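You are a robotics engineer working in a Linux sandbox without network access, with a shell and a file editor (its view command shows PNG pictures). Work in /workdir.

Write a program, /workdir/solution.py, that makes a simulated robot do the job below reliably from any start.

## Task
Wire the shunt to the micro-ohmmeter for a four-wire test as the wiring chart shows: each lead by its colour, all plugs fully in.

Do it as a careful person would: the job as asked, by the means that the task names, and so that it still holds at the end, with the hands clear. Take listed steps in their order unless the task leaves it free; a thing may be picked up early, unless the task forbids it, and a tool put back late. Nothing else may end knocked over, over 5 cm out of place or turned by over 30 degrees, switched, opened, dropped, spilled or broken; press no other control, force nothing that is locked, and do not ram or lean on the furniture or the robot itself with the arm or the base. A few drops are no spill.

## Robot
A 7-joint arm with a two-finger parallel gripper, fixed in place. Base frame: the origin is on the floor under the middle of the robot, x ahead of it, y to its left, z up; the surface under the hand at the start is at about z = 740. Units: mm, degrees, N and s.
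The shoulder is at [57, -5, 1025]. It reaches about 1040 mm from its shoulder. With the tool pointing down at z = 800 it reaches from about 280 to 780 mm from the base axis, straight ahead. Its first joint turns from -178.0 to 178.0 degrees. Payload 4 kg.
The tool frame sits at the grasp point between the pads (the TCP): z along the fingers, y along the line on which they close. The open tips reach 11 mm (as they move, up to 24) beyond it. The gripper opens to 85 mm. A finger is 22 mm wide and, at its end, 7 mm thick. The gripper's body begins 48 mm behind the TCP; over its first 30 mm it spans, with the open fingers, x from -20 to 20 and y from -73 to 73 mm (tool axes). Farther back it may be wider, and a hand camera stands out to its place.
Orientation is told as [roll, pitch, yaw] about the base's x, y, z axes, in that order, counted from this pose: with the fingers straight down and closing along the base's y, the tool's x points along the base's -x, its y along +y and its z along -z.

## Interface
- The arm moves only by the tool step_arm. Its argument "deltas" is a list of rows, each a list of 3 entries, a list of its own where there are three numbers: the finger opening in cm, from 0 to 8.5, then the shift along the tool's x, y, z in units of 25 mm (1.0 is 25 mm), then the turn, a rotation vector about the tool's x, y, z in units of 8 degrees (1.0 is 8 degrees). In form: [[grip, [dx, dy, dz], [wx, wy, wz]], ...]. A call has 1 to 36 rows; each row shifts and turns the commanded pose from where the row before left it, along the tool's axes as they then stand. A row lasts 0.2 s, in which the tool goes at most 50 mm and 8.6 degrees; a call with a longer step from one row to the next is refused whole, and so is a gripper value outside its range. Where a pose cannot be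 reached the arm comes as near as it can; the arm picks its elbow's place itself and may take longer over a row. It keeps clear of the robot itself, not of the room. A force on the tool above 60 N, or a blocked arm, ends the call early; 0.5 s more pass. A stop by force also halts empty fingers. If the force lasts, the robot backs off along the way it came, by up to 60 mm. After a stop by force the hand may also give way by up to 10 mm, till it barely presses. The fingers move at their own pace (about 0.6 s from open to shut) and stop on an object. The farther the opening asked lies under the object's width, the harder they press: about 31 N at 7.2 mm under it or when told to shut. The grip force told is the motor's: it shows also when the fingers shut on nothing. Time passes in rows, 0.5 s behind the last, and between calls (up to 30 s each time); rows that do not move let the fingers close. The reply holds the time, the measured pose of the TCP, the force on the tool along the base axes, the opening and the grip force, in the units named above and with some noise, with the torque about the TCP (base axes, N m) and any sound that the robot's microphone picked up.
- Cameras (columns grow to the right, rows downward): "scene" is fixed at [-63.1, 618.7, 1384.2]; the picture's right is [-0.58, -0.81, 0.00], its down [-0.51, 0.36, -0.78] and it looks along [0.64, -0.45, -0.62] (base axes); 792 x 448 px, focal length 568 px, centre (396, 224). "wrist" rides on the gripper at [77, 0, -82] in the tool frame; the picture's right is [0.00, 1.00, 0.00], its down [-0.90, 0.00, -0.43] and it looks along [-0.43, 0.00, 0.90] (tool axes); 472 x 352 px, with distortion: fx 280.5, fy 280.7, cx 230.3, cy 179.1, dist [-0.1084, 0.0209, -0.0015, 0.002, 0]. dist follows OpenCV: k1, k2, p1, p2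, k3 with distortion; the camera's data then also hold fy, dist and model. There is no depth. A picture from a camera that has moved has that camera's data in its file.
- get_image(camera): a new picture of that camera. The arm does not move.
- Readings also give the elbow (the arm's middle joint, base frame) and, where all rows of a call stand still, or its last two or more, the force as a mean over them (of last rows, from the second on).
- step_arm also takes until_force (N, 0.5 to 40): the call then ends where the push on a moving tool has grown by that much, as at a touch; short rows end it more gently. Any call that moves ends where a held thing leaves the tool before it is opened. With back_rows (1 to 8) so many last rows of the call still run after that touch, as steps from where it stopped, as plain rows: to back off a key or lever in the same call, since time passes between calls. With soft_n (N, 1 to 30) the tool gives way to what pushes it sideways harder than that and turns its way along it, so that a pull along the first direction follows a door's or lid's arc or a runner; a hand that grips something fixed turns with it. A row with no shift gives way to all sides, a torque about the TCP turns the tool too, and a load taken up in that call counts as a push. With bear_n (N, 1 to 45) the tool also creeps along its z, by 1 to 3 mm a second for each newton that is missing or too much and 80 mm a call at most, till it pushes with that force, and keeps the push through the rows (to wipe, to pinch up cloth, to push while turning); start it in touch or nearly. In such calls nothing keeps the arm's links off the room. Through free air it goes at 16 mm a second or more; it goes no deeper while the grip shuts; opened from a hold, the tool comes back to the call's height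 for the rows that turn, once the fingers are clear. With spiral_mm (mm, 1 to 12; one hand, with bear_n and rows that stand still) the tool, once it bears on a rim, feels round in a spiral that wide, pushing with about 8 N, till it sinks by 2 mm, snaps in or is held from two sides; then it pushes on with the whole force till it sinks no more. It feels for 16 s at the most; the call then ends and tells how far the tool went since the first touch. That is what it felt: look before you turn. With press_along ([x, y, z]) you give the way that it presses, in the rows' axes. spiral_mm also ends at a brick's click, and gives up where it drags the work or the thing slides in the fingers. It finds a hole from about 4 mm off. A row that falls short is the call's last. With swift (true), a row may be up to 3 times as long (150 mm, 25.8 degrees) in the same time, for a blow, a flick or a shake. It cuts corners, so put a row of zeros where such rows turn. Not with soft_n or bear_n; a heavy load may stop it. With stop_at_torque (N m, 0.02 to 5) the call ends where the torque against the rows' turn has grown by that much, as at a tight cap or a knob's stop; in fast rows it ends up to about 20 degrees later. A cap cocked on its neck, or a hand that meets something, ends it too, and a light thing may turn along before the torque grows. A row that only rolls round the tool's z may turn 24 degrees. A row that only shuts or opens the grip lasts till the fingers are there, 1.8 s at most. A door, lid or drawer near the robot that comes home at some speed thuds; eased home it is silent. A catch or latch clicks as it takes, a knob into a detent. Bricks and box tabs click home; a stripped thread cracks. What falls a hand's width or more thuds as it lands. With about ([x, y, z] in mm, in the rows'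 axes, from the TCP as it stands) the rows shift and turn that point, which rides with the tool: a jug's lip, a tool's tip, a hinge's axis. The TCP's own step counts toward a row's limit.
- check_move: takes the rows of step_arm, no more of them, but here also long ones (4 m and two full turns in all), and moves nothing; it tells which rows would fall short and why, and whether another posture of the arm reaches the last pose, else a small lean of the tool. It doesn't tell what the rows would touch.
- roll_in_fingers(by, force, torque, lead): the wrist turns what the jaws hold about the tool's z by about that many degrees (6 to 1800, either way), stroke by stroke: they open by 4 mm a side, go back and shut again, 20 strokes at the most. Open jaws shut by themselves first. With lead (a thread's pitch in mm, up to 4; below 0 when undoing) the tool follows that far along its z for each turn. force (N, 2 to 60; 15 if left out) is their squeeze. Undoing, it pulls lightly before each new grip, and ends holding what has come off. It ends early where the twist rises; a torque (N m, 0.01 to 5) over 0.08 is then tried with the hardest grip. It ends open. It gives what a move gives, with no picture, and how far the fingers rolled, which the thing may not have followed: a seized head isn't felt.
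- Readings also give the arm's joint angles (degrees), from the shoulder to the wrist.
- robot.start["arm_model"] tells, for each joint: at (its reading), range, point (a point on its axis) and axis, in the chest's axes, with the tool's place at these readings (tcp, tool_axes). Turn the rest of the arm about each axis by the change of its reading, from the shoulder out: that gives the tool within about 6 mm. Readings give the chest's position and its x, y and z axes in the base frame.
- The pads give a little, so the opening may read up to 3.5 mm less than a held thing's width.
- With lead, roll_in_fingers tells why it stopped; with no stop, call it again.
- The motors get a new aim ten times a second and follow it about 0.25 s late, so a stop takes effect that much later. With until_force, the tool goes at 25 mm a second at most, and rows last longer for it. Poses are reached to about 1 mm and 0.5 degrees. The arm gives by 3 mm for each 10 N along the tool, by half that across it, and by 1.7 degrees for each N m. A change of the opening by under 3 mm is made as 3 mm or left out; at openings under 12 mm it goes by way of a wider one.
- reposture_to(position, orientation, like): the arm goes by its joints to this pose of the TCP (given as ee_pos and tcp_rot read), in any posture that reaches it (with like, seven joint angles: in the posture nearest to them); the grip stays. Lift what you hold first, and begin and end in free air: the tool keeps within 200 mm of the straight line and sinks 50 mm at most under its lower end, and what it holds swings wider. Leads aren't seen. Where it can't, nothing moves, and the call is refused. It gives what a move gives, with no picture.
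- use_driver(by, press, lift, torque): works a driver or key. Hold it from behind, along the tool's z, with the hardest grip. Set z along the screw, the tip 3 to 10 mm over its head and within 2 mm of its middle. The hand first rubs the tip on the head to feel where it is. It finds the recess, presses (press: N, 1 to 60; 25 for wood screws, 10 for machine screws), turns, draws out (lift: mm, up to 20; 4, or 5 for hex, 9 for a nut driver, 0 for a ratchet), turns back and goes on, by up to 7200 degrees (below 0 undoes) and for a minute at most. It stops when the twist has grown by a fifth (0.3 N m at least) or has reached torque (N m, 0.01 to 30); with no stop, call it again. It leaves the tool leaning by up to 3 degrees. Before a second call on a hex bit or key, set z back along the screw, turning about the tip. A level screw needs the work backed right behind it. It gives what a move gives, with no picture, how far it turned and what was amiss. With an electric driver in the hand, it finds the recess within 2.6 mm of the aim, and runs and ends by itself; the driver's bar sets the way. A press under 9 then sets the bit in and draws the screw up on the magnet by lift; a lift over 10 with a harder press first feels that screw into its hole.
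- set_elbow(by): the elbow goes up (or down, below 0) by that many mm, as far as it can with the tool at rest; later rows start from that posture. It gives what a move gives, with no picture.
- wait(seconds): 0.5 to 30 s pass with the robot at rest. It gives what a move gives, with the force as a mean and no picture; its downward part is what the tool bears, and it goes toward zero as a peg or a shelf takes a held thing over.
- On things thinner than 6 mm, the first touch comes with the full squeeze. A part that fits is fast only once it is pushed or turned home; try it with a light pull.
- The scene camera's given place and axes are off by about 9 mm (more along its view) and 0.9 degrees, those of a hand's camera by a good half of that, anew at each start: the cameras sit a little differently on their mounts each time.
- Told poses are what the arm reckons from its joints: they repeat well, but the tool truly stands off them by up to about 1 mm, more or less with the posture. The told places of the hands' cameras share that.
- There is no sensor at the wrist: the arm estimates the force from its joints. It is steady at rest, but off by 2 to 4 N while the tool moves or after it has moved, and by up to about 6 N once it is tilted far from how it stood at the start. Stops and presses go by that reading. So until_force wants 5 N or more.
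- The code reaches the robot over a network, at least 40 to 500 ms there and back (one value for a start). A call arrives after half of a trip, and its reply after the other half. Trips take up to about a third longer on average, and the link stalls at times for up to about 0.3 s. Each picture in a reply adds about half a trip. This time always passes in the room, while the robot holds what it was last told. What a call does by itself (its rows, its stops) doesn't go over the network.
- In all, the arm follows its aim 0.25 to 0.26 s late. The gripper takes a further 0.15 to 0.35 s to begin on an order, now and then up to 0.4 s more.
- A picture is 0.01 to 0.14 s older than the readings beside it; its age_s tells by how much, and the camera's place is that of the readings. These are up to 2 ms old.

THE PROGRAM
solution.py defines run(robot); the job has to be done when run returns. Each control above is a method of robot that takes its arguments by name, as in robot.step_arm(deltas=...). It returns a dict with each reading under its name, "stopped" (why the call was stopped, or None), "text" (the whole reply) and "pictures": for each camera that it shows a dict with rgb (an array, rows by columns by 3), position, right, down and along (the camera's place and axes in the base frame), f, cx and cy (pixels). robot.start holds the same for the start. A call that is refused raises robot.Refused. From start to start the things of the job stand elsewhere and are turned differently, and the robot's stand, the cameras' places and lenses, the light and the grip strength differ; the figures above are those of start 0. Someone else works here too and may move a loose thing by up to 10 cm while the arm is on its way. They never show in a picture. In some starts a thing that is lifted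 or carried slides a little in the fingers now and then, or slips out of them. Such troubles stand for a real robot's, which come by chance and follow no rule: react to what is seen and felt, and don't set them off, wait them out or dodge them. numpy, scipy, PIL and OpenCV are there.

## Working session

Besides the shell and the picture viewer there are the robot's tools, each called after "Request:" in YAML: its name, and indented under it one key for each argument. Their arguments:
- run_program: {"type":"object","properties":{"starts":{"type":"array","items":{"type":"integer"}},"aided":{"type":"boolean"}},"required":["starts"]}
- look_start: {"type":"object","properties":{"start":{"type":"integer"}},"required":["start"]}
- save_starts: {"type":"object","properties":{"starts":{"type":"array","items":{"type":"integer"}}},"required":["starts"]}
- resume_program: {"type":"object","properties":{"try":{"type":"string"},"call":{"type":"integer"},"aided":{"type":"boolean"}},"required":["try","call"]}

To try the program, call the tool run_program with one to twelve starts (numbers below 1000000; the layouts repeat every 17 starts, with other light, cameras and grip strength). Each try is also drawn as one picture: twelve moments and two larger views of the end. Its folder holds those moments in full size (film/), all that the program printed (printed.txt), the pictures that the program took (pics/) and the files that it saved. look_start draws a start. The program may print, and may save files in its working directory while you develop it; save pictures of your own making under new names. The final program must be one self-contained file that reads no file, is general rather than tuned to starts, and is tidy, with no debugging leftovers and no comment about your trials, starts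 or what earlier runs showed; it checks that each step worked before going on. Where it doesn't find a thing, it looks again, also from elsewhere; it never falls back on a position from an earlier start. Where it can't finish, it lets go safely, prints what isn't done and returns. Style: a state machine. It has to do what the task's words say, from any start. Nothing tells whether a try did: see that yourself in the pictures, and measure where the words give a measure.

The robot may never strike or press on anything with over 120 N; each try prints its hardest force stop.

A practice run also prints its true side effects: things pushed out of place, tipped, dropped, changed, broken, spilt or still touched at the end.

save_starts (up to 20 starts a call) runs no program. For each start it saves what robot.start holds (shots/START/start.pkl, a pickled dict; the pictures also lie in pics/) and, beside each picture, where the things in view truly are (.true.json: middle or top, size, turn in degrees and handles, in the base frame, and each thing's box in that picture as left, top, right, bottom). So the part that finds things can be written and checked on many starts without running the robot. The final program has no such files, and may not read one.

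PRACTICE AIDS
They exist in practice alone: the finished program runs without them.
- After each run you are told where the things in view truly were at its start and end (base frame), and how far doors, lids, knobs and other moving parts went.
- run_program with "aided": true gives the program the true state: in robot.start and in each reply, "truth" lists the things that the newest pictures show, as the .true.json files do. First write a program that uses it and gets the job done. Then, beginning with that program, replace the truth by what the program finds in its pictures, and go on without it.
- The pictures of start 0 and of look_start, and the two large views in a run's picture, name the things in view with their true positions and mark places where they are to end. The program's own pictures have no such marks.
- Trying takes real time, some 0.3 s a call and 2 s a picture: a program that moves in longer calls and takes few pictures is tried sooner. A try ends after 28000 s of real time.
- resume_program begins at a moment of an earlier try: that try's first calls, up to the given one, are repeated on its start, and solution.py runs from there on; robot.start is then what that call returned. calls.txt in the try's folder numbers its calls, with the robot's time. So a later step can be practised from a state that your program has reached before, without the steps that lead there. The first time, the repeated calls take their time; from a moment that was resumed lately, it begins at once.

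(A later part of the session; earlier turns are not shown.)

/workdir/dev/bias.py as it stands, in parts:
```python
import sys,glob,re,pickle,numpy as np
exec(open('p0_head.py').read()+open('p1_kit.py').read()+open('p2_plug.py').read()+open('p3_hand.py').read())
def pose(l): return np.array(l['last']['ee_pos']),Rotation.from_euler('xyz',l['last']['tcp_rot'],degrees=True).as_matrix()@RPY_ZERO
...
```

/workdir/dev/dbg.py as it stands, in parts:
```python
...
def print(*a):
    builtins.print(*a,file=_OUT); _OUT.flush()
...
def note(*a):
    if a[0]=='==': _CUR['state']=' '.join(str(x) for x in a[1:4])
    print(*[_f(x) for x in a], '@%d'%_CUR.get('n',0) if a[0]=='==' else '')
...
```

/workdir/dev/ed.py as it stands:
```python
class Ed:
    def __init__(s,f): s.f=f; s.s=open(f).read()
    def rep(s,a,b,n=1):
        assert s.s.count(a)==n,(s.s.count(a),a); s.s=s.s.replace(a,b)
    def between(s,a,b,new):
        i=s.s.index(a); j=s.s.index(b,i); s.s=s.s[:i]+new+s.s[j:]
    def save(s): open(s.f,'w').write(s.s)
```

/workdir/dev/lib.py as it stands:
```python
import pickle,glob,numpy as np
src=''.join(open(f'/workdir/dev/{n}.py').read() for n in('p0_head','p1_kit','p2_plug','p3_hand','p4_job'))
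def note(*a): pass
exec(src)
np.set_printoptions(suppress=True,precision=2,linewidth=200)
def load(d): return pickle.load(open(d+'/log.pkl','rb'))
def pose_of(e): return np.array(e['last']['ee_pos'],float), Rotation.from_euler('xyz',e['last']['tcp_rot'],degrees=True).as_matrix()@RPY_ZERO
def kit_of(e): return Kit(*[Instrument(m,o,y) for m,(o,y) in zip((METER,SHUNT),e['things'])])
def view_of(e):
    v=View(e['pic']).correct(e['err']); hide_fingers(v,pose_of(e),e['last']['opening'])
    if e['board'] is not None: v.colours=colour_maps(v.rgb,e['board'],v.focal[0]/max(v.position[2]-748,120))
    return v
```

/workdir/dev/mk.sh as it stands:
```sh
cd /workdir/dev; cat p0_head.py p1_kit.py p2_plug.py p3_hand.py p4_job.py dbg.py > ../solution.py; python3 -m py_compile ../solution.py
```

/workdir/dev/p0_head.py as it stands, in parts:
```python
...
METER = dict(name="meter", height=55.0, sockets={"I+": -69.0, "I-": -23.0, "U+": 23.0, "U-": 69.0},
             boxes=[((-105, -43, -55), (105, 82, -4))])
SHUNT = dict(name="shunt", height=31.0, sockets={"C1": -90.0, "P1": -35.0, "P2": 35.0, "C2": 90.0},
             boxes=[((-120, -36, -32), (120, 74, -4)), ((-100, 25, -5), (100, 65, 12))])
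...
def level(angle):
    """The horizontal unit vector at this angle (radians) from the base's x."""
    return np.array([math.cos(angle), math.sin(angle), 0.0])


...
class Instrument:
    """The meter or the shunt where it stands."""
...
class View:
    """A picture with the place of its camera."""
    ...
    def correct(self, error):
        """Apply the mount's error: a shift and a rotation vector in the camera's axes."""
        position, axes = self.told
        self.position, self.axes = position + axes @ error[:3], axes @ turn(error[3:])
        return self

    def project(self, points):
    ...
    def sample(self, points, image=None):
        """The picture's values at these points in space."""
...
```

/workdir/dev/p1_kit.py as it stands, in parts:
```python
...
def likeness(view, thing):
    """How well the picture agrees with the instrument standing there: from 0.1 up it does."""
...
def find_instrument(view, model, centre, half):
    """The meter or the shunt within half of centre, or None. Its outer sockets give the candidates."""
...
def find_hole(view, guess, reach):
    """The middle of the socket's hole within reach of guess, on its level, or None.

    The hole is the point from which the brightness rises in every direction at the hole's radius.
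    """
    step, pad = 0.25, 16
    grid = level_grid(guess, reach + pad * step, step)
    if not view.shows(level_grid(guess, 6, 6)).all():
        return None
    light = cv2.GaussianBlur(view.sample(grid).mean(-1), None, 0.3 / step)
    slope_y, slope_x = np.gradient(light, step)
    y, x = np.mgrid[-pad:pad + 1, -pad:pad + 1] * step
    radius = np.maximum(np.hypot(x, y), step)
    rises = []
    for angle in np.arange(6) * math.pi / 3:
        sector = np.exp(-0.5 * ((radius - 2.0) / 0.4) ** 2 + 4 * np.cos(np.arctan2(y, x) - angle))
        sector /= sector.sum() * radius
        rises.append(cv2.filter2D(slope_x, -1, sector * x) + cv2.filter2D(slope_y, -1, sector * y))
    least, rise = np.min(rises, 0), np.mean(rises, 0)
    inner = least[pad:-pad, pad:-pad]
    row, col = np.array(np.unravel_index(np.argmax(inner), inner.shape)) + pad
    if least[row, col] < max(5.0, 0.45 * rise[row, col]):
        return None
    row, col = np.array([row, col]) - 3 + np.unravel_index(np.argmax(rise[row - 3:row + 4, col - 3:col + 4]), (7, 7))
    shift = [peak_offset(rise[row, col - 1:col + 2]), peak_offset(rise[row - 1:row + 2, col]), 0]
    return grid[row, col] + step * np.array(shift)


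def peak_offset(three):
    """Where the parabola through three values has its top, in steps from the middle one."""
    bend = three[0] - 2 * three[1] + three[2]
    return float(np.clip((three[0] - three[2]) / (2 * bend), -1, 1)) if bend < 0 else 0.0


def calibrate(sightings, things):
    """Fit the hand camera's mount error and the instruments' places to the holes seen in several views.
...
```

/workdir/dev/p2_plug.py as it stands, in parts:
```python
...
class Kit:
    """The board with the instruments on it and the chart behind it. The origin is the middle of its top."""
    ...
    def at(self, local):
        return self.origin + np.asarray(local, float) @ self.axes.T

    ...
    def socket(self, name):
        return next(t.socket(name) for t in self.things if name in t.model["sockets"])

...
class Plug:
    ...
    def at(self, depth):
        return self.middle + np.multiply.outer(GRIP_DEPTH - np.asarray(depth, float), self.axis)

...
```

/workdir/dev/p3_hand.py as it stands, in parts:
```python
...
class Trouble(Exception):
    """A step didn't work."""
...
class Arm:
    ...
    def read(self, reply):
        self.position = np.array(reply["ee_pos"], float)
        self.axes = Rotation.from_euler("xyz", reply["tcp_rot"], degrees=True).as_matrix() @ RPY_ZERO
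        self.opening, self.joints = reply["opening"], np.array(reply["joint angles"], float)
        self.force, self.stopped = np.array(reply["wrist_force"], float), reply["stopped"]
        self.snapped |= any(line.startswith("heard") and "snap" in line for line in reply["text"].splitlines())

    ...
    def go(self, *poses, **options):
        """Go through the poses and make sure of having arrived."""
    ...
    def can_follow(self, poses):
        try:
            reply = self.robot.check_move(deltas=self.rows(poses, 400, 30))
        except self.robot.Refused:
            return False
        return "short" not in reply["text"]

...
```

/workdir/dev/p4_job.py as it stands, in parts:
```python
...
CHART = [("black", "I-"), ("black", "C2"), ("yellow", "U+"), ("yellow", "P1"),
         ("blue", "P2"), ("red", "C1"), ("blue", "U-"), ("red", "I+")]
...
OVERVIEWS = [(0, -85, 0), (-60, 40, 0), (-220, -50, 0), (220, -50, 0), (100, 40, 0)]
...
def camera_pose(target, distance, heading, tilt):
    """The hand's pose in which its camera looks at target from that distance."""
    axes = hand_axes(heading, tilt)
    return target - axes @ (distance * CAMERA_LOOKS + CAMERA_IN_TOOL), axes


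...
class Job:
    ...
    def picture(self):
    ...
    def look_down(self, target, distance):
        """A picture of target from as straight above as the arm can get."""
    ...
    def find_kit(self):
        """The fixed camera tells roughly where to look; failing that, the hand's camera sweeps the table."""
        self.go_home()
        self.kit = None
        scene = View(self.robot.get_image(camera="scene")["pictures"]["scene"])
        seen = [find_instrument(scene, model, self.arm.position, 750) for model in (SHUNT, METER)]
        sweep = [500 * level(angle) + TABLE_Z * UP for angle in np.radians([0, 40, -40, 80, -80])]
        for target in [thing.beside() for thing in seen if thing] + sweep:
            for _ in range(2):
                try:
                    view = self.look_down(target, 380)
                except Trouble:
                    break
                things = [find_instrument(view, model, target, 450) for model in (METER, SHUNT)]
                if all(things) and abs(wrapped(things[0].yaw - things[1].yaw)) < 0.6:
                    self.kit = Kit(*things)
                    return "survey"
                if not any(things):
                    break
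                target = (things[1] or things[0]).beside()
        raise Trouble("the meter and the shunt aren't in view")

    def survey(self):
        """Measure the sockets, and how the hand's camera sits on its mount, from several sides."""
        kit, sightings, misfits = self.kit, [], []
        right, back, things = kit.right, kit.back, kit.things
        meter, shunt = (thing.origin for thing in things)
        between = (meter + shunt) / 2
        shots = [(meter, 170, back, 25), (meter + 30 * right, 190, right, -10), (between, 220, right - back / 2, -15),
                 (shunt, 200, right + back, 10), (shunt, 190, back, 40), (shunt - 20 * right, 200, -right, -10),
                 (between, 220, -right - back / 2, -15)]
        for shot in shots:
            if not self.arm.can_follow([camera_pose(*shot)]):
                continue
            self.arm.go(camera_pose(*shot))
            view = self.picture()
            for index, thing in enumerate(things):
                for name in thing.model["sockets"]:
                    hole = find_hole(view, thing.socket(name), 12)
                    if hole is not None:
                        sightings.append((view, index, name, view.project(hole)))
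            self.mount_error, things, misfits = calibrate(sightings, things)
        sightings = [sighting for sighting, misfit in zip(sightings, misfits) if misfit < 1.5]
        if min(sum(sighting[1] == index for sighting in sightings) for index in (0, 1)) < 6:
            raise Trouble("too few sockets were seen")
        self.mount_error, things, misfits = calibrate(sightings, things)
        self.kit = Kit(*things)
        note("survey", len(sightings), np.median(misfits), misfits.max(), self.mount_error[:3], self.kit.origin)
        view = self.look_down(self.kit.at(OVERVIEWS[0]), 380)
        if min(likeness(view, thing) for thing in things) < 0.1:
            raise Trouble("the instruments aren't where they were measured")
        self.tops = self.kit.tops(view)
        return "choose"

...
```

View /workdir/pics/a.png

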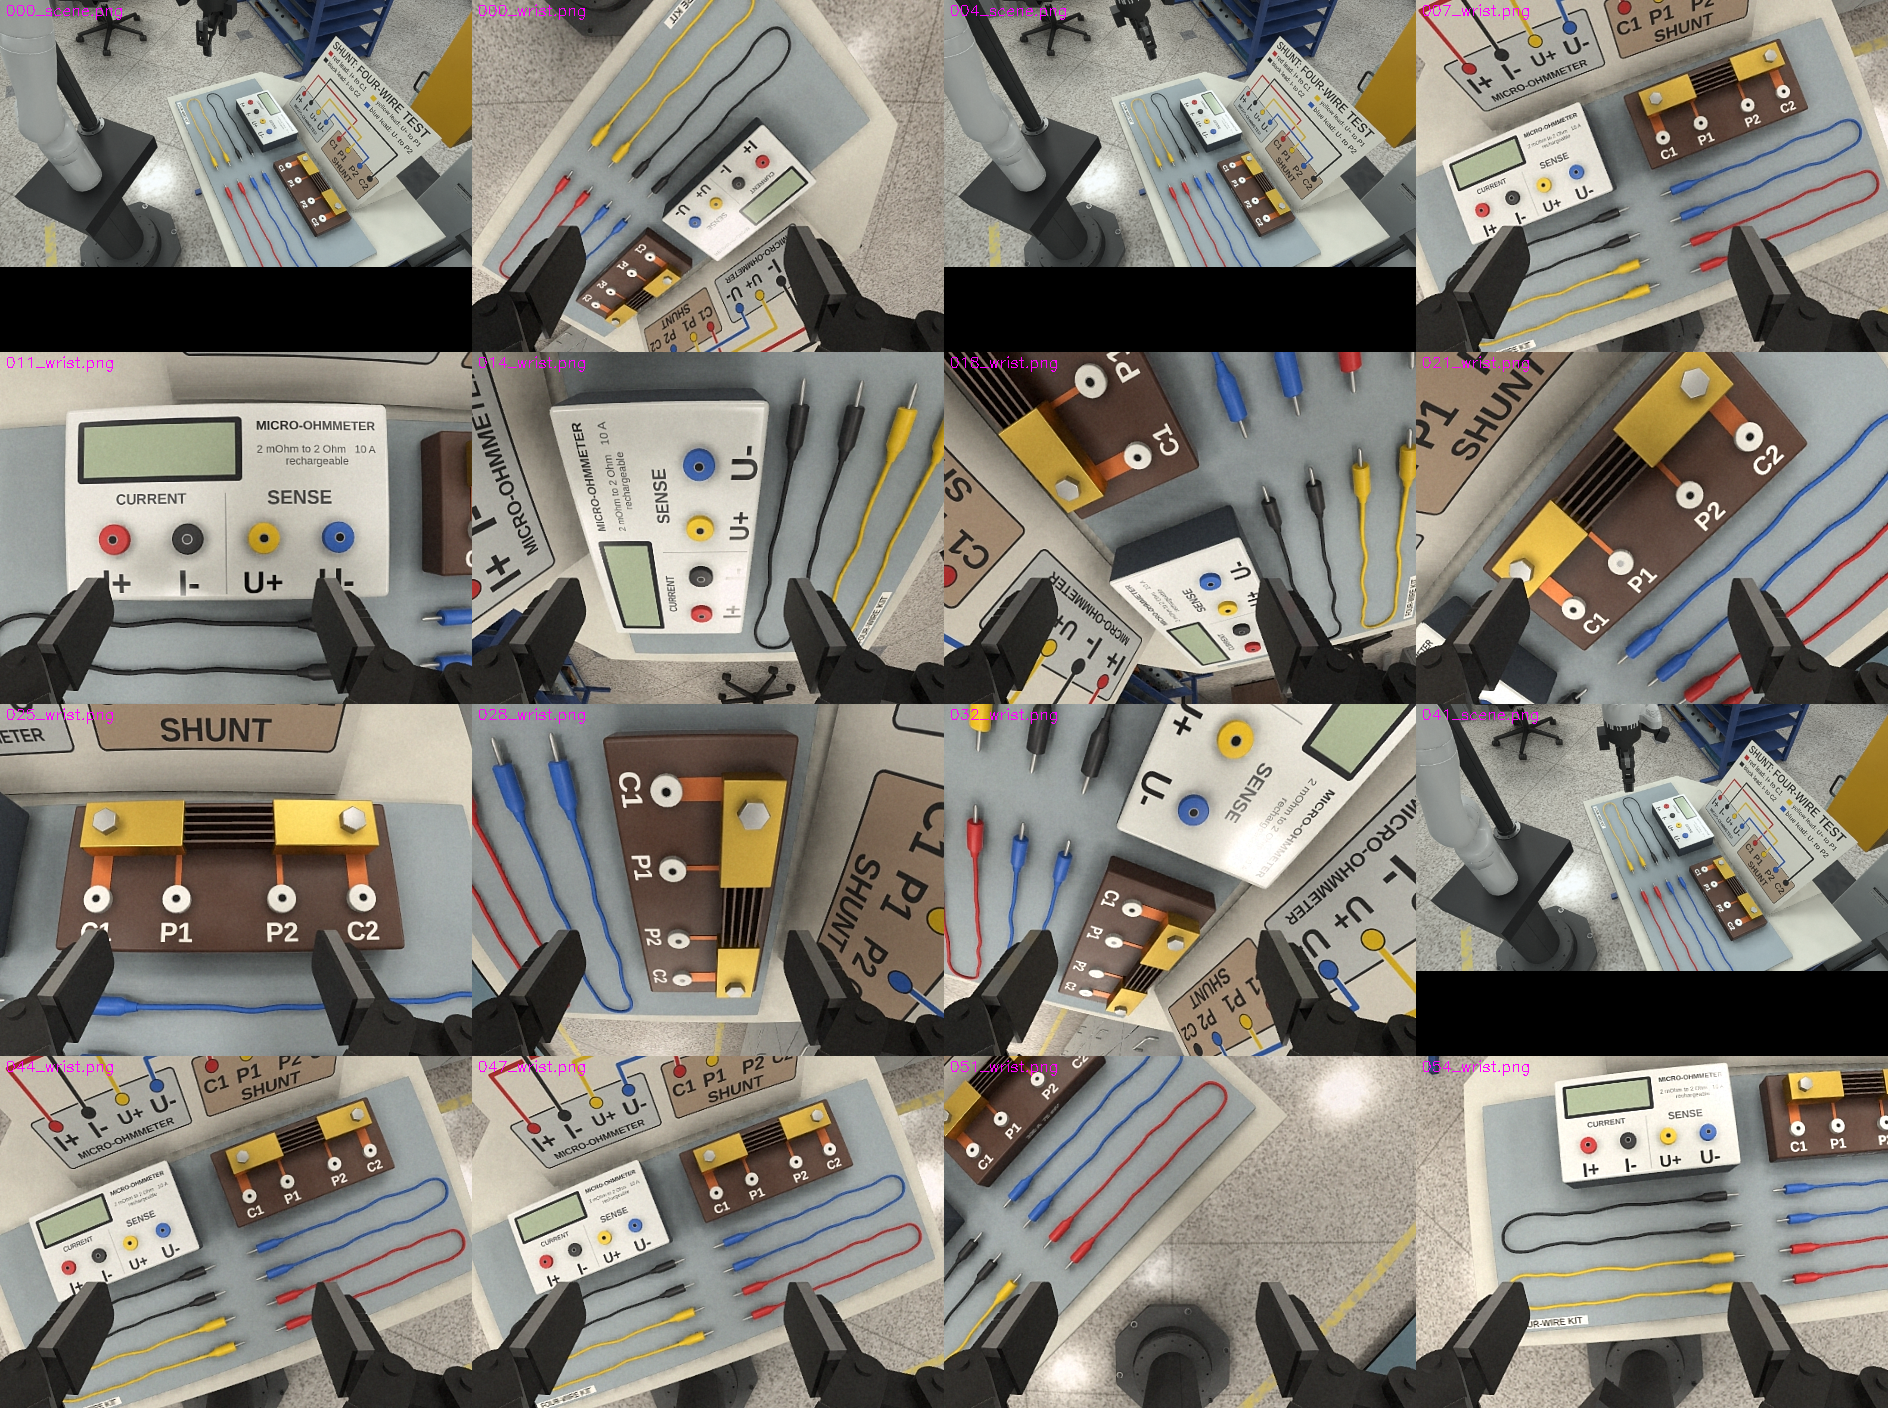

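```bash
cd /workdir/dev; cat > pics.py <<'E'
import json,cv2,numpy as np
def pic(f):
    d=json.load(open(f[:-4]+'.json')); d['rgb']=cv2.imread(f)[...,::-1]; return d
E
python3 - <<'E'
from lib import *
from pics import pic
D='/workdir/runs/025_start118/pics/'
tr=Kit(Instrument(METER,[0,0,0],0),Instrument(SHUNT,[0,0,0],0))
L=load('/workdir/runs/023_start101'); true=kit_of(L[12])
print([(t.origin,t.yaw) for t in true.things])
for n in ('007','044','047','054'):
    v=View(pic(D+n+'_wrist.png'))
    th=[find_instrument(v,m,[550,260,740],450) for m in (METER,SHUNT)]
    print(n,[t and (t.origin,round(t.yaw,3),round(likeness(v,t),2)) for t in th],[round(likeness(v,t),2) for t in true.things])
v=View(pic(D+'007_wrist.png'))
things=[find_instrument(v,m,[550,260,740],450) for m in (METER,SHUNT)]
S=[];err=np.zeros(6)
for n in ('011','014','018','021','025','028','032'):
    view=View(pic(D+n+'_wrist.png')).correct(err); got=[]
    for index,thing in enumerate(things):
        for name in thing.model['sockets']:
            hole=find_hole(view,thing.socket(name),12)
            if hole is not None: S.append((view,index,name,view.project(hole))); got.append((name,(hole-thing.socket(name))[:2].round(1).tolist()))
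    err,things,mis=calibrate(S,things)
    print(n,got,'\n  ',err,[(t.origin,round(t.yaw,3)) for t in things],'\n  ',mis)
E
```

```text
[(array([469.67, 384.31, 803.19]), np.float64(-0.7628662406797329)), (array([674.28, 192.81, 779.29]), np.float64(-0.7630772515882279))]
007 [(array([471.25, 391.25, 803.  ]), -0.759, 0.34), (array([676.25, 206.25, 779.  ]), -0.765, 0.71)] [0.31, -0.03]
044 [(array([472.5 , 391.25, 803.  ]), -0.746, 0.34), (array([677.5 , 206.25, 779.  ]), -0.756, 0.71)] [0.29, -0.03]
047 [(array([471.25, 391.25, 803.  ]), -0.759, 0.34), (array([677.5 , 206.25, 779.  ]), -0.756, 0.71)] [0.25, -0.01]
054 [(array([465.  , 391.25, 803.  ]), -0.772, 0.34), None] [0.2, -1.0]
011 [('I+', [-6.1, -0.2]), ('I-', [-5.6, -0.5]), ('U+', [-5.1, -0.8]), ('U-', [-4.7, -0.9])] 
   [0. 0. 0. 0. 0. 0.] [(array([466.22, 390.43, 804.8 ]), np.float64(-0.756)), (array([676.25, 206.25, 779.  ]), np.float64(-0.765))] 
   [0.02 0.02 0.06 0.04]
014 [('U+', [12.4, -5.3]), ('U-', [12.0, -4.9])] 
   [ 7.31  2.44  2.69 -0.    0.   -0.  ] [(array([469.7 , 383.33, 802.09]), np.float64(-0.755)), (array([676.25, 206.25, 779.  ]), np.float64(-0.765))] 
   [0.03 0.03 0.04 0.02 0.05 0.05]
018 [('I+', [-0.2, -1.3]), ('I-', [-0.3, -1.0]), ('U+', [-0.2, -1.1]), ('U-', [-0.3, -1.1])] 
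   [ 7.67  2.01  3.33 -0.    0.    0.  ] [(array([469.76, 383.61, 801.43]), np.float64(-0.761)), (array([676.25, 206.25, 779.  ]), np.float64(-0.765))] 
   [0.08 0.02 0.11 0.04 0.09 0.05 0.1  0.1  0.11 0.21]
021 [('C1', [8.8, -9.6]), ('P1', [-1.5, -13.0])] 
   [ 7.67  2.01  3.33 -0.    0.    0.  ] [(array([469.76, 383.61, 801.43]), np.float64(-0.761)), (array([663.39, 190.44, 763.69]), np.float64(-0.956))] 
   [0.08 0.02 0.11 0.04 0.09 0.05 0.1  0.1  0.11 0.21 0.   0.  ]
025 [('C1', [-5.4, -1.8]), ('P1', [-12.0, -10.1]), ('P2', [0.9, -3.7])] 
   [ 1.41 -4.01 19.04 -0.01  0.01 -0.02] [(array([469.13, 390.34, 786.27]), np.float64(-0.735)), (array([665.16, 195.46, 751.39]), np.float64(-0.904))] 
   [ 0.56  0.18  0.01  0.14  0.43  0.31  0.36  0.23  0.18  0.54  2.05  0.54  3.96 17.61  1.08]
028 [('C1', [-11.9, 9.7])] 
   [ 0.68 -6.73 22.95 -0.02  0.   -0.04] [(array([468.41, 391.79, 783.64]), np.float64(-0.714)), (array([660.36, 200.51, 737.27]), np.float64(-0.851))] 
   [ 1.44  0.81  0.15  0.79  0.93  0.49  0.83  0.48  0.2   0.93  2.44  2.46  6.73 12.97 11.58  7.22]
032 [('U-', [1.4, 7.2]), ('P1', [5.9, 5.2]), ('P2', [-10.3, -1.1]), ('C2', [9.5, -7.1])] 
   [-0.05 -9.34 26.06 -0.04 -0.   -0.08] [(array([467.54, 393.18, 780.72]), np.float64(-0.678)), (array([661.82, 200.29, 742.8 ]), np.float64(-0.846))] 
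   [ 1.07  0.78  0.25  1.2   1.94  0.53  0.98  0.33  1.03  2.42  1.03  1.83  0.94 16.07  7.18 11.96  0.52  6.21  7.5   4.22]
```

```bash
cd /workdir/dev; python3 - <<'E'
from ed import Ed
e=Ed('p1_kit.py')
e.rep('''def peak_offset(three):''','''def find_holes(view, thing):
    """The instrument's holes by their sockets' names. They count only if two or more are off their places alike."""
    holes = {name: find_hole(view, thing.socket(name), 22) for name in thing.model["sockets"]}
    offsets = {name: hole - thing.socket(name) for name, hole in holes.items() if hole is not None}
    groups = [[name for name in offsets if np.linalg.norm(offsets[name] - one) < 4] for one in offsets.values()]
    group = max(groups, key=len, default=[])
    return {name: holes[name] for name in group if len(group) > 1}


def peak_offset(three):''')
e.save()
e=Ed('p4_job.py')
e.rep('''                for name in thing.model["sockets"]:
                    hole = find_hole(view, thing.socket(name), 12)
                    if hole is not None:
                        sightings.append((view, index, name, view.project(hole)))
''','''                sightings += [(view, index, name, view.project(hole)) for name, hole in find_holes(view, thing).items()]
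''')
e.rep("        self.kit = None\n        scene","        self.kit, self.mount_error = None, np.zeros(6)\n        scene")
e.save()
E
cat > sv.py <<'E'
from lib import *
from pics import pic
import os,sys
from multiprocessing import Pool
def sets():
    out={}
    for d in sorted(glob.glob('/workdir/runs/0*')):
        s=d.split('start')[1]
        if os.path.exists(d+'/log.pkl'):
            L=load(d); o=[e['pic'] for e in L if e['tag'].startswith('find_kit') and e['cam']=='wrist']; sv=[e['pic'] for e in L if e['tag'].startswith('survey')]
            if o and len(sv)>=6: out[s]=(o[-1],sv[:7],sv[7] if len(sv)>7 else None)
        elif os.path.exists(d+'/printed.txt') and int(d.split('/')[-1][:3])>=25:
            F=[f for f in sorted(glob.glob(d+'/pics/*wrist.png')) if '/000_' not in f][:10]
            if len(F)<10: continue
            P=[pic(f) for f in F]; i=next(i for i,p in enumerate(P) if p['position'][2]<1050)
            out[s]=(P[i-1],P[i:i+7],P[i+7] if s!='118' else None)
    return out
def off(p,e):
    v=View(p).correct(e); q=dict(p); q['position']=v.position; q['right'],q['down'],q['along']=v.axes.T; return q
def survey(o,sv,old=False):
    v=View(o); c=v.position+v.axes[:,2]*380
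    things=[find_instrument(v,m,c,450) for m in (METER,SHUNT)]
    if not all(things): return 'nofind'
    S=[];err=np.zeros(6);mis=[]
    for p in sv:
        view=View(p).correct(err)
        for index,thing in enumerate(things):
            if old: H={n:h for n in thing.model['sockets'] if (h:=find_hole(view,thing.socket(n),12)) is not None}
            else: H=find_holes(view,thing)
            S+=[(view,index,n,view.project(h)) for n,h in H.items()]
        err,things,mis=calibrate(S,things)
    n0=len(S); S=[s for s,m in zip(S,mis) if m<1.5]
    cnt=[sum(s[1]==i for s in S) for i in (0,1)]
    if min(cnt)<6: return 'few %s'%cnt
    err,things,mis=calibrate(S,things)
    return err,Kit(*things),cnt,n0
def job(a):
    s,(o,sv,ov)=a; rng=np.random.default_rng(int(s)); r=survey(o,sv); ro=survey(o,sv,True)
    if isinstance(r,str): return s+' BASE '+r
    dist=lambda a,b:max(np.linalg.norm(a[1].socket(n)-b[1].socket(n)) for _,n in CHART)
    t='%s err %s n %s/%d vs old %s'%(s,r[0][:3].round(1),r[2],r[3],ro if isinstance(ro,str) else round(dist(r,ro),2))
    if ov is not None: v=View(ov).correct(r[0]); t+=' like %s'%[round(likeness(v,x),2) for x in r[1].things]
    t+=' |'
    for k in range(6):
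        a=rng.uniform(0,6.28); tot=np.array([12*np.cos(a),12*np.sin(a),rng.normal(0,5),*rng.normal(0,.008,3)])
        e=r[0]-tot
        q=survey(off(o,e),[off(p,e) for p in sv]); t+=' '+(q if isinstance(q,str) else '%.1f'%dist(q,r))
    return t
if __name__=='__main__':
    cv2.setNumThreads(1)
    with Pool(os.cpu_count()) as p:
        for t in p.imap(job,sorted(sets().items(),key=lambda a:int(a[0]))): print(t,flush=True)
E
nproc; OMP_NUM_THREADS=1 OPENBLAS_NUM_THREADS=1 timeout 560 python3 sv.py
```

```text
2
0 err [7.  2.4 6.5] n [12, 13]/27 vs old 0.11 | 0.1 0.1 0.1 0.0 0.0 0.0
1 BASE few [10, 0]
2 BASE few [9, 0]
3 err [ 6.8 -1.1 -5.4] n [12, 8]/20 vs old 21.07 | 21.3 21.3 21.2 21.2 21.2 few [8, 0]
4 BASE few [2, 0]
5 BASE few [9, 0]
6 err [-4.7  6.   3.4] n [12, 9]/23 vs old 0.09 | 0.1 0.0 0.0 0.0 0.1 0.1
7 err [ 3.1  1.9 -1. ] n [11, 14]/25 vs old 0.21 | 0.0 0.0 0.2 few [3, 9] 0.2 few [3, 5]
8 err [2.8 2.3 3.6] n [12, 15]/27 vs old 0.01 | 0.0 0.1 0.0 few [3, 7] 0.0 0.0
9 BASE few [4, 7]
10 err [-2.   2.5  0. ] n [9, 12]/23 vs old 0.26 | 0.0 0.1 0.2 0.1 0.1 0.1
11 BASE few [10, 0]
12 err [ -2.3   0.4 -14.9] n [8, 15]/23 vs old 0.34 | 0.1 few [6, 2] 0.1 0.1 0.3 0.1
13 err [3.5 4.7 4.8] n [6, 9]/22 vs old 0.34 | 1.3 0.8 0.3 few [5, 9] few [5, 9] few [5, 11]
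14 BASE few [2, 4]
15 err [ 3.8 -3.9  0.7] n [13, 7]/22 vs old 0.39 | few [5, 2] 0.4 21.1 few [11, 4] 0.4 21.2
20 BASE few [9, 0]
22 err [0.  5.2 2.7] n [11, 13]/24 vs old 0.34 like [0.34, 0.6] | 0.3 0.1 0.1 0.3 0.4 0.4
24 BASE few [10, 0]
25 err [ 3.6 -4.7  0.1] n [10, 11]/21 vs old 0.53 like [0.34, 0.56] | few [5, 4] few [5, 14] 0.0 0.4 0.4 0.1
32 BASE few [10, 0]
33 err [ 1.6 -1.6 -1. ] n [13, 13]/26 vs old 0.18 like [0.34, 0.67] | 0.2 0.2 0.2 few [5, 3] 0.2 0.2
35 BASE few [6, 1]
36 err [ 0.3 -4.9  3.9] n [11, 8]/21 vs old 0.55 like [0.34, 0.67] | 0.5 0.5 0.5 0.5 0.0 0.5
38 BASE few [6, 3]
39 err [ 5.4  2.9 -5.2] n [12, 10]/22 vs old 0.12 like [0.34, 0.57] | 0.1 0.1 few [8, 0] 0.1 0.0 0.0
42 BASE few [9, 4]
43 BASE few [10, 0]
44 err [4.7 1.6 2.7] n [13, 10]/23 vs old 0.17 like [0.34, 0.65] | 0.2 0.1 0.1 0.1 0.1 0.2
50 BASE few [9, 0]
100 BASE few [10, 0]
101 err [1.1 0.4 3.9] n [13, 6]/21 vs old 0.08 like [0.34, 0.67] | few [5, 3] 0.1 21.2 21.2 0.1 0.0
102 BASE few [2, 3]
103 err [-7.   2.1  2.2] n [10, 15]/25 vs old 0.09 like [0.34, 0.64] | few [5, 6] 0.3 few [4, 5] 0.0 0.0 few [4, 4]
104 BASE few [10, 0]
105 err [ 4.7 -0.6 -6.5] n [12, 16]/28 vs old 0.02 like [0.34, 0.56] | 0.2 0.0 few [3, 3] 0.0 few [3, 0] 0.0
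106 err [5.4 0.7 0.1] n [13, 12]/25 vs old 0.16 like [0.34, 0.68] | 0.0 0.2 0.2 0.2 0.1 0.2
107 err [-2.6  3.5 -3.6] n [10, 13]/23 vs old 0.06 like [0.34, 0.62] | few [7, 0] 0.0 0.1 0.1 0.1 0.1
108 err [7.2 4.5 4.1] n [11, 10]/21 vs old 0.08 like [0.32, 0.62] | 0.2 0.2 few [8, 2] 0.1 few [9, 1] 0.2
109 err [ 3.2 -1.9  3.1] n [13, 9]/22 vs old 0.27 like [0.34, 0.62] | 0.2 0.2 few [5, 0] 0.2 0.0 0.1
110 BASE few [8, 0]
111 err [ 3.9 -2.5 -0.5] n [13, 9]/22 vs old 0.4 like [0.33, 0.68] | 0.4 0.1 0.4 0.1 few [7, 2] 0.1
112 BASE few [10, 0]
113 BASE few [10, 0]
114 err [ 1.9  0.1 -5.2] n [12, 13]/25 vs old 0.17 like [0.35, 0.61] | 0.0 0.0 0.2 0.2 0.2 0.2
115 BASE few [10, 0]
116 err [-0.3  2.4 -5.6] n [13, 9]/22 vs old 0.16 like [0.34, 0.6] | 0.2 0.1 0.2 few [6, 2] 21.1 0.1
117 err [-5.2  0.2 -0.7] n [9, 14]/23 vs old 0.38 like [0.34, 0.57] | 0.1 0.1 0.1 0.1 0.2 0.1
118 err [8.  2.6 1.5] n [13, 7]/24 vs old 0.55 | 20.9 0.0 0.1 0.4 0.1 0.1
119 err [-0.7 -0.6 -1.1] n [13, 9]/25 vs old 0.26 like [0.34, 0.59] | 0.4 0.4 0.3 0.4 0.3 few [6, 2]
120 BASE few [6, 2]
121 BASE few [6, 0]
```

```bash
cd /workdir/dev; cat > sv2.py <<'E'
from sv import *
import collections
A=collections.defaultdict(list)
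for s,(o,sv,ov) in sorted(sets().items())[::2]:
    r=survey(o,sv,True)
    if isinstance(r,str): continue
    for p in sv:
        v=View(p).correct(r[0])
        for t in r[1].things:
            for n in t.model['sockets']:
                for reach in (3,22):
                    h=find_hole(v,t.socket(n),reach)
                    if h is None: continue
                    true=np.linalg.norm(h-t.socket(n))<2
                    if (reach==3)!=true: continue
                    ring=np.array([rad*level(a) for rad in (5,6,7) for a in np.arange(24)*math.pi/12])
                    x=v.sample(h+ring).mean(-1)
                    A[n if true else 'false '+t.model['name']].append(x.std())
for k,x in A.items(): print(k,len(x),np.percentile(x,[0,5,25,50,75,95,100]))
E
OMP_NUM_THREADS=1 timeout 560 python3 sv2.py
```

```text
I+ 78 [ 2.26  2.87  4.75  7.75 13.66 27.53 32.22]
I- 66 [ 2.04  2.45  3.34  7.92 10.56 23.71 32.07]
false meter 62 [ 1.91  8.47 25.31 29.17 41.14 53.69 65.73]
U+ 101 [1.76 2.1  2.75 4.07 5.59 6.59 8.86]
U- 104 [1.83 2.61 3.86 4.91 6.28 7.76 9.46]
C1 130 [0.32 0.47 1.16 1.88 2.77 4.35 5.44]
P1 120 [0.31 0.66 1.42 2.22 3.39 4.46 6.47]
false shunt 170 [13.67 21.67 40.11 46.79 53.88 58.17 59.28]
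P2 79 [ 0.75  0.82  2.11  2.78  3.86  5.11 12.46]
C2 87 [ 0.42  0.67  2.54  3.73  4.39  6.93 10.29]
```

```bash
cd /workdir/dev; python3 - <<'E'
from ed import Ed
e=Ed('p1_kit.py')
e.rep("    The hole is the point from which the brightness rises in every direction at the hole's radius.\n",
"    The hole is the point from which the brightness rises in every direction at the hole's radius.\n    Unlike the loop of a printed letter, it lies in a plain face.\n")
e.rep("step, pad = 0.25, 16","step, pad = 0.25, 28")
e.rep('''    least, rise = np.min(rises, 0), np.mean(rises, 0)
''','''    face = (radius > 4.5) & (radius < 7)
    mean, square = (cv2.filter2D(light ** power, -1, face / face.sum()) for power in (1, 2))
    least, rise = np.min(rises, 0) * (square - mean ** 2 < 12 ** 2), np.mean(rises, 0)
''')
e.save()
E
python3 - <<'E'
import re
s=open('/workdir/dev/sv.py').read()
s=s.replace("range(6):","range(4):")
open('/workdir/dev/sv.py','w').write(s)
E
OMP_NUM_THREADS=1 OPENBLAS_NUM_THREADS=1 timeout 575 python3 sv.py
```

```text
0 err [6.9 2.3 6.6] n [11, 16]/27 vs old 0.15 | 0.1 0.0 0.0 0.0
1 err [-4.6 -1.7 -4.9] n [14, 16]/30 vs old 0.0 | 0.1 0.0 0.0 0.0
2 err [ 0.7 -0.3 -4.6] n [13, 16]/29 vs old 0.0 | 0.1 0.0 0.0 0.0
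3 err [ 7.1 -1.2 -5.5] n [14, 16]/30 vs old 0.0 | 0.1 0.1 0.0 0.0
4 err [-5.8  1.9 -5.2] n [13, 17]/30 vs old 0.0 | 0.0 0.0 0.1 0.1
5 err [-0.2  1.8 -2.4] n [14, 17]/31 vs old 0.0 | 0.1 0.0 0.0 0.0
6 err [-4.9  6.2  3.4] n [14, 16]/30 vs old 0.0 | 0.1 0.0 0.0 0.0
7 err [ 3.   1.8 -1.1] n [13, 16]/29 vs old 0.0 | 0.0 0.0 0.0 0.0
8 err [2.8 2.3 3.6] n [12, 15]/27 vs old 0.01 | 0.0 0.0 0.0 0.0
9 err [-3.1  3.1  3.8] n [12, 16]/28 vs old 0.0 | 0.0 0.0 0.0 0.1
10 err [-2.1  2.6 -0. ] n [12, 15]/27 vs old 0.25 | 0.0 0.0 0.0 0.0
11 err [-0.6 -0.3 -1.7] n [14, 16]/30 vs old 0.0 | 0.0 0.0 0.0 0.0
12 err [ -2.5   0.2 -14.6] n [11, 16]/27 vs old 0.05 | 0.1 0.1 0.0 0.1
13 err [3.1 5.  4.8] n [10, 17]/27 vs old 0.17 | 0.7 0.1 0.1 0.1
14 err [-0.7  4.1  7.3] n [11, 17]/28 vs old 0.32 | 0.1 0.1 0.1 0.3
15 err [ 4.  -3.9  0.7] n [14, 16]/30 vs old 0.0 | 0.0 0.1 0.1 0.1
20 err [ 1.6  2.1 -0. ] n [14, 18]/32 vs old 0.0 like [0.35, 0.64] | 0.0 0.0 0.0 0.0
22 err [-0.2  5.   2.5] n [12, 15]/27 vs old 0.0 like [0.34, 0.61] | 0.0 0.0 0.1 0.1
24 err [ 1.3 -1.9  0.4] n [13, 17]/30 vs old 0.0 like [0.34, 0.61] | 0.0 0.0 0.0 0.0
25 err [ 3.6 -5.1  0. ] n [12, 16]/28 vs old 0.0 like [0.34, 0.58] | 0.3 0.7 0.1 0.0
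32 err [-6.  -6.5  2.6] n [13, 16]/29 vs old 0.0 like [0.33, 0.65] | 0.1 0.0 0.0 0.0
33 err [ 1.6 -1.8 -0.9] n [13, 16]/29 vs old 0.0 like [0.34, 0.69] | 0.0 0.0 0.0 0.1
35 err [-2.7 -0.   3. ] n [13, 15]/28 vs old 0.0 like [0.34, 0.65] | 0.0 0.0 0.0 0.0
36 err [ 0.3 -4.7  3.8] n [14, 16]/30 vs old 0.0 like [0.34, 0.68] | 0.0 0.0 0.1 0.1
38 err [0.9 4.3 3.6] n [13, 16]/29 vs old 0.0 like [0.34, 0.61] | 0.0 0.0 0.0 0.4
39 err [ 5.4  2.7 -5. ] n [13, 17]/30 vs old 0.0 like [0.33, 0.58] | 0.0 0.0 0.0 0.0
42 err [ 1.  -2.5  8.7] n [12, 16]/28 vs old 0.04 like [0.34, 0.61] | 0.1 0.0 0.0 0.1
43 err [0.1 1.4 0.5] n [13, 16]/29 vs old 0.0 like [0.31, 0.61] | 0.0 0.0 0.0 0.0
44 err [4.8 1.6 2.5] n [14, 16]/30 vs old 0.0 like [0.34, 0.65] | 0.1 0.0 0.0 0.0
50 err [ 2.4  2.9 -4.5] n [14, 16]/30 vs old 0.0 like [0.34, 0.71] | 0.0 0.0 0.0 0.0
100 err [ 0.9 -2.5  1. ] n [13, 14]/27 vs old 0.1 like [0.35, 0.62] | 0.1 few [7, 0] 0.0 0.1
101 err [1.1 0.4 3.9] n [14, 16]/30 vs old 0.0 like [0.34, 0.67] | 0.0 0.0 0.0 0.0
102 err [ 1.1  3.7 -2. ] n [14, 16]/30 vs old 0.0 like [0.34, 0.65] | 0.1 0.0 0.1 0.0
103 err [-7.   2.1  2.2] n [13, 16]/29 vs old 0.0 like [0.34, 0.64] | 0.0 0.0 0.0 0.0
104 err [ 3.2 -5.5  3. ] n [13, 16]/29 vs old 0.0 like [0.34, 0.61] | 0.0 0.0 0.0 0.1
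105 err [ 4.6 -0.6 -6.4] n [13, 17]/30 vs old 0.0 like [0.34, 0.56] | 0.1 0.1 few [7, 0] 0.0
106 err [5.3 0.6 0.2] n [14, 15]/29 vs old 0.0 like [0.34, 0.68] | 0.0 0.1 0.0 0.0
107 err [-2.5  3.6 -3.6] n [12, 15]/27 vs old 0.03 like [0.34, 0.62] | few [6, 2] 0.0 0.1 0.0
108 err [7.3 4.4 4.2] n [12, 17]/29 vs old 0.09 like [0.33, 0.62] | 0.1 0.1 0.1 0.1
109 err [ 3.2 -2.1  3. ] n [13, 16]/29 vs old 0.0 like [0.34, 0.64] | 0.0 0.0 few [7, 0] 0.0
110 err [  0.7   2.1 -11.3] n [13, 16]/29 vs old 0.03 like [0.33, 0.63] | 0.1 0.1 0.0 0.0
111 err [ 3.8 -2.7 -0.3] n [13, 17]/30 vs old 0.05 like [0.34, 0.7] | 0.1 0.2 0.2 0.1
112 err [-1.5  1.1 -6. ] n [13, 17]/30 vs old 0.0 like [0.34, 0.66] | 0.1 0.0 0.1 0.1
113 err [-0.5 -5.5 -4.1] n [14, 17]/31 vs old 0.0 like [0.34, 0.63] | 0.1 0.2 0.0 few [5, 16]
114 err [ 1.8 -0.1 -5.3] n [13, 15]/28 vs old 0.0 like [0.35, 0.62] | 0.0 0.0 0.1 0.0
115 err [ 0.4 -4.2 -2.9] n [13, 16]/29 vs old 0.0 like [0.34, 0.62] | few [6, 2] 0.0 0.4 0.0
116 err [-0.5  2.4 -5.7] n [13, 17]/30 vs old 0.0 like [0.34, 0.6] | 0.0 0.0 0.0 0.0
117 err [-4.8 -0.  -0.9] n [13, 16]/29 vs old 0.0 like [0.34, 0.59] | 0.0 0.0 0.0 0.0
118 err [8.3 2.3 1.5] n [14, 17]/31 vs old 0.26 | 0.0 0.0 0.0 0.0
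119 err [-0.9 -0.7 -1.4] n [13, 16]/29 vs old 0.0 like [0.34, 0.6] | 0.1 0.0 few [5, 4] 0.0
120 err [ 0.8  3.1 -2.5] n [14, 17]/31 vs old 0.0 like [0.34, 0.62] | 0.0 0.0 0.0 0.0
121 err [-5.3  3.7  5.3] n [11, 16]/27 vs old 0.37 like [0.34, 0.55] | few [6, 0] 0.0 0.0 few [5, 0]
```

```bash
cd /workdir/dev; python3 - <<'E'
from ed import Ed
e=Ed('p1_kit.py')
e.s=e.s.rstrip('\n')+'''


def measure_instruments(views, things):
    """The mount error and the instruments' exact places, or None if the views show too few holes.

    Each view is searched with what those before it have taught, and then all are searched once more.
    """
    error, seen, sightings, misfits = np.zeros(6), {}, [], []
    for view in 2 * views:
        view.correct(error)
        seen[view] = [(view, index, name, view.project(hole))
                      for index, thing in enumerate(things) for name, hole in find_holes(view, thing).items()]
        sightings = sum(seen.values(), [])
        error, things, misfits = calibrate(sightings, things)
    sightings = [sighting for sighting, misfit in zip(sightings, misfits) if misfit < 1.5]
    if min(sum(sighting[1] == index for sighting in sightings) for index in (0, 1)) < 6:
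        return None
    return calibrate(sightings, things)[:2]
'''
e.save()
e=Ed('p4_job.py')
e.between("        kit, sightings, misfits = self.kit, [], []","        between = ",'''        right, back, views = self.kit.right, self.kit.back, []
        meter, shunt = (thing.origin for thing in self.kit.things)
''')
e.between("        for shot in shots:\n            if not self.arm.can_follow([camera_pose(*shot)]):","        view = self.look_down(self.kit.at(OVERVIEWS[0]), 380)\n        if min(like",'''        for pose in [camera_pose(*shot) for shot in shots]:
            if self.arm.can_follow([pose]):
                self.arm.go(pose)
                views.append(self.picture())
        measured = measure_instruments(views, self.kit.things)
        if measured is None:
            raise Trouble("too few sockets were seen")
        self.mount_error, things = measured
        self.kit = Kit(*things)
        note("survey", self.mount_error[:3], self.kit.origin)
''')
e.save()
s=open('sv.py').read()
s=s.replace("    S=[];err=np.zeros(6);mis=[]\n","""    if not old:
        m=measure_instruments([View(p) for p in sv],things)
        return 'few' if m is None else (m[0],Kit(*m[1]),0,0)
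    S=[];err=np.zeros(6);mis=[]
""")
s=s.replace("t='%s err %s n %s/%d vs old %s'%(s,r[0][:3].round(1),r[2],r[3],","t='%s vs old %s'%(s,")
s=s.replace("    if ov is not None","    if False")
open('sv.py','w').write(s)
E
sed -n '/def survey/,/return "choose"/p' p4_job.py
(OMP_NUM_THREADS=1 OPENBLAS_NUM_THREADS=1 python3 sv.py > sv.txt 2>&1; paste -d';' - - - < sv.txt)
```

```text
    def survey(self):
        """Measure the sockets, and how the hand's camera sits on its mount, from several sides."""
        right, back, views = self.kit.right, self.kit.back, []
        meter, shunt = (thing.origin for thing in self.kit.things)
        between = (meter + shunt) / 2
        shots = [(meter, 170, back, 25), (meter + 30 * right, 190, right, -10), (between, 220, right - back / 2, -15),
                 (shunt, 200, right + back, 10), (shunt, 190, back, 40), (shunt - 20 * right, 200, -right, -10),
                 (between, 220, -right - back / 2, -15)]
        for pose in [camera_pose(*shot) for shot in shots]:
            if self.arm.can_follow([pose]):
                self.arm.go(pose)
                views.append(self.picture())
        measured = measure_instruments(views, self.kit.things)
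        if measured is None:
            raise Trouble("too few sockets were seen")
        self.mount_error, things = measured
        self.kit = Kit(*things)
        note("survey", self.mount_error[:3], self.kit.origin)
        view = self.look_down(self.kit.at(OVERVIEWS[0]), 380)
        if min(likeness(view, thing) for thing in things) < 0.1:
            raise Trouble("the instruments aren't where they were measured")
        self.tops = self.kit.tops(view)
        return "choose"
0 vs old 0.15 | 0.0 0.0 0.0 0.0;1 vs old 0.03 | 0.0 0.0 0.0 0.0;2 vs old 0.01 | 0.0 0.0 0.0 0.0
3 vs old 0.02 | 0.0 0.0 0.0 0.0;4 vs old 0.01 | 0.0 0.0 0.0 0.0;5 vs old 0.0 | 0.0 0.0 0.0 0.0
6 vs old 0.01 | 0.0 0.0 0.0 0.0;7 vs old 0.0 | 0.0 0.0 0.0 0.0;8 vs old 0.01 | 0.0 0.0 0.0 0.0
9 vs old 0.01 | 0.0 0.0 0.0 0.0;10 vs old 0.26 | 0.0 0.0 0.0 0.0;11 vs old 0.01 | 0.0 0.0 0.0 0.0
12 vs old 0.02 | 0.0 0.0 0.0 0.0;13 vs old 0.17 | 0.0 0.0 0.0 0.0;14 vs old 0.23 | 0.0 0.0 0.0 0.0
15 vs old 0.02 | 0.0 0.0 0.0 0.0;20 vs old 0.02 | 0.0 0.0 0.0 0.0;22 vs old 0.01 | 0.0 0.0 0.0 0.1
24 vs old 0.01 | 0.0 0.0 0.0 0.0;25 vs old 0.01 | 0.0 0.0 0.0 0.0;32 vs old 0.01 | 0.0 0.0 0.0 0.0
33 vs old 0.02 | 0.0 0.0 0.0 0.0;35 vs old 0.01 | 0.0 0.0 0.0 0.0;36 vs old 0.01 | 0.0 0.0 0.0 0.0
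38 vs old 0.01 | 0.0 0.0 0.0 0.2;39 vs old 0.01 | 0.0 0.0 0.0 0.0;42 vs old 0.02 | 0.0 0.0 0.0 0.0
43 vs old 0.01 | 0.0 0.0 0.0 0.0;44 vs old 0.01 | 0.0 0.0 0.0 0.0;50 vs old 0.02 | 0.0 0.0 0.0 0.0
100 vs old 0.1 | 0.0 few 0.0 0.0;101 vs old 0.01 | 0.0 0.0 0.0 0.0;102 vs old 0.01 | 0.0 0.0 0.0 0.0
103 vs old 0.01 | 0.0 0.0 0.0 0.0;104 vs old 0.02 | 0.0 0.0 0.0 0.0;105 vs old 0.07 | 0.0 0.0 few 0.0
106 vs old 0.01 | 0.0 0.0 0.0 0.0;107 vs old 0.03 | few 0.0 0.0 0.0;108 vs old 0.07 | 0.0 0.0 0.0 0.0
109 vs old 0.01 | 0.0 0.0 few 0.0;110 vs old 0.02 | 0.0 0.0 0.0 0.0;111 vs old 0.03 | 0.0 0.1 0.0 0.0
112 vs old 0.01 | 0.0 0.0 0.0 0.0;113 vs old 0.01 | 0.0 0.0 0.0 0.0;114 vs old 0.01 | 0.0 0.0 0.0 0.0
115 vs old 0.02 | few 0.0 0.0 0.0;116 vs old 0.01 | 0.0 0.0 0.0 0.0;117 vs old 0.01 | 0.0 0.0 0.0 0.0
118 vs old 0.27 | 0.0 0.0 0.0 0.0;119 vs old 0.02 | 0.0 0.0 0.0 0.0;120 vs old 0.02 | 0.0 0.0 0.0 0.0
121 vs old 0.39 | few 0.0 0.0 few;;
```

```bash
cd /workdir/dev; cat > sv3.py <<'E'
from sv import *
SS=sets()
for s,K in (('100',1),('107',0),('121',0),('121',3)):
    o,sv,ov=SS[s]; rng=np.random.default_rng(int(s)); r=survey(o,sv)
    for k in range(K+1):
        a=rng.uniform(0,6.28); tot=np.array([12*np.cos(a),12*np.sin(a),rng.normal(0,5),*rng.normal(0,.008,3)])
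    e=r[0]-tot; o=off(o,e); V=[View(off(p,e)) for p in sv]
    v=View(o); things=[find_instrument(v,m,v.position+v.axes[:,2]*380,450) for m in (METER,SHUNT)]
    print(s,tot[:3],np.degrees(tot[3:]),[t.origin-u.origin for t,u in zip(things,r[1].things)])
    error,seen=np.zeros(6),{}
    for view in V:
        view.correct(error); seen[view]=[(view,i,n,view.project(h)) for i,t in enumerate(things) for n,h in find_holes(view,t).items()]
        error,things,mis=calibrate(sum(seen.values(),[]),things); print('  ',[x[2] for x in seen[view]],error[:3],[t.origin-u.origin for t,u in zip(things,r[1].things)])
E
OMP_NUM_THREADS=1 python3 sv3.py
```

```text
100 [-9.88 -6.82  3.51] [0.32 0.34 0.51] [array([ -3.26, -10.04,  -0.19]), array([-2.25, -5.96,  0.45])]
   ['I+', 'I-', 'U+', 'U-'] [-0.  0.  0.] [array([  0.97, -12.66,   3.12]), array([-2.25, -5.96,  0.45])]
   ['I+', 'I-'] [10.45 17.16  6.09] [array([  0.08, -28.19,  -2.74]), array([-2.25, -5.96,  0.45])]
   ['I-', 'U+'] [ 7.47 16.62 19.16] [array([  2.11, -23.11, -15.8 ]), array([-2.25, -5.96,  0.45])]
   [] [ 7.47 16.62 19.16] [array([  2.11, -23.11, -15.8 ]), array([-2.25, -5.96,  0.45])]
   [] [ 7.47 16.62 19.16] [array([  2.11, -23.11, -15.8 ]), array([-2.25, -5.96,  0.45])]
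   [] [ 7.47 16.62 19.16] [array([  2.11, -23.11, -15.8 ]), array([-2.25, -5.96,  0.45])]
   [] [ 7.47 16.62 19.16] [array([  2.11, -23.11, -15.8 ]), array([-2.25, -5.96,  0.45])]
107 [-7.16 -9.63 -9.44] [-0.02  0.82 -0.69] [array([ -2.47, -11.64,   0.84]), array([-10.57,  -4.42,   1.04])]
   ['I+', 'I-', 'U+'] [-0. -0. -0.] [array([ -3.47, -10.39,  -9.01]), array([-10.57,  -4.42,   1.04])]
   ['I+', 'I-'] [11.28 10.71  5.2 ] [array([ -0.28, -23.11, -14.14]), array([-10.57,  -4.42,   1.04])]
   ['I-', 'U+', 'C1', 'P1'] [ 9.54 11.83 10.38] [array([  1.14, -21.86, -20.14]), array([-9.81, 27.61, -6.07])]
   [] [ 9.54 11.83 10.38] [array([  1.14, -21.86, -20.14]), array([-9.81, 27.61, -6.07])]
   [] [ 9.54 11.83 10.38] [array([  1.14, -21.86, -20.14]), array([-9.81, 27.61, -6.07])]
   [] [ 9.54 11.83 10.38] [array([  1.14, -21.86, -20.14]), array([-9.81, 27.61, -6.07])]
   [] [ 9.54 11.83 10.38] [array([  1.14, -21.86, -20.14]), array([-9.81, 27.61, -6.07])]
121 [-8.08 -8.88 -2.89] [ 0.12 -0.49  0.67] [array([  2.1 , -19.06,   0.1 ]), array([  3.04, -10.57,  -0.21])]
   ['I+', 'I-', 'U+', 'U-'] [ 0.  0. -0.] [array([ -0.62, -12.45,  -2.7 ]), array([  3.04, -10.57,  -0.21])]
   ['I-', 'U+'] [ 9.81 13.24  5.62] [array([ -0.65, -27.33,  -8.05]), array([  3.04, -10.57,  -0.21])]
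   ['I-', 'U+'] [11.33 25.13  2.84] [array([  0.45, -30.72,  -4.83]), array([  3.04, -10.57,  -0.21])]
   [] [11.33 25.13  2.84] [array([  0.45, -30.72,  -4.83]), array([  3.04, -10.57,  -0.21])]
   [] [11.33 25.13  2.84] [array([  0.45, -30.72,  -4.83]), array([  3.04, -10.57,  -0.21])]
   [] [11.33 25.13  2.84] [array([  0.45, -30.72,  -4.83]), array([  3.04, -10.57,  -0.21])]
   [] [11.33 25.13  2.84] [array([  0.45, -30.72,  -4.83]), array([  3.04, -10.57,  -0.21])]
121 [ -9.81  -6.91 -11.13] [-0.04  0.42 -0.06] [array([  5.43, -15.04,   0.1 ]), array([-1.13, -5.3 , -0.21])]
   ['I+', 'I-', 'U+'] [ 0. -0.  0.] [array([  1.3 , -10.88, -10.69]), array([-1.13, -5.3 , -0.21])]
   ['I-', 'U+'] [ 7.59 13.04  4.94] [array([ -0.62, -23.88, -15.33]), array([-1.13, -5.3 , -0.21])]
   ['I-', 'U+'] [ 7.56 21.86  1.91] [array([  0.53, -26.94, -12.99]), array([-1.13, -5.3 , -0.21])]
   [] [ 7.56 21.86  1.92] [array([  0.53, -26.93, -12.99]), array([-1.13, -5.3 , -0.21])]
   [] [ 7.56 21.87  1.91] [array([  0.53, -26.94, -12.99]), array([-1.13, -5.3 , -0.21])]
   [] [ 7.56 21.86  1.91] [array([  0.53, -26.94, -12.99]), array([-1.13, -5.3 , -0.21])]
   [] [ 7.56 21.87  1.91] [array([  0.53, -26.94, -12.99]), array([-1.13, -5.3 , -0.21])]
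```

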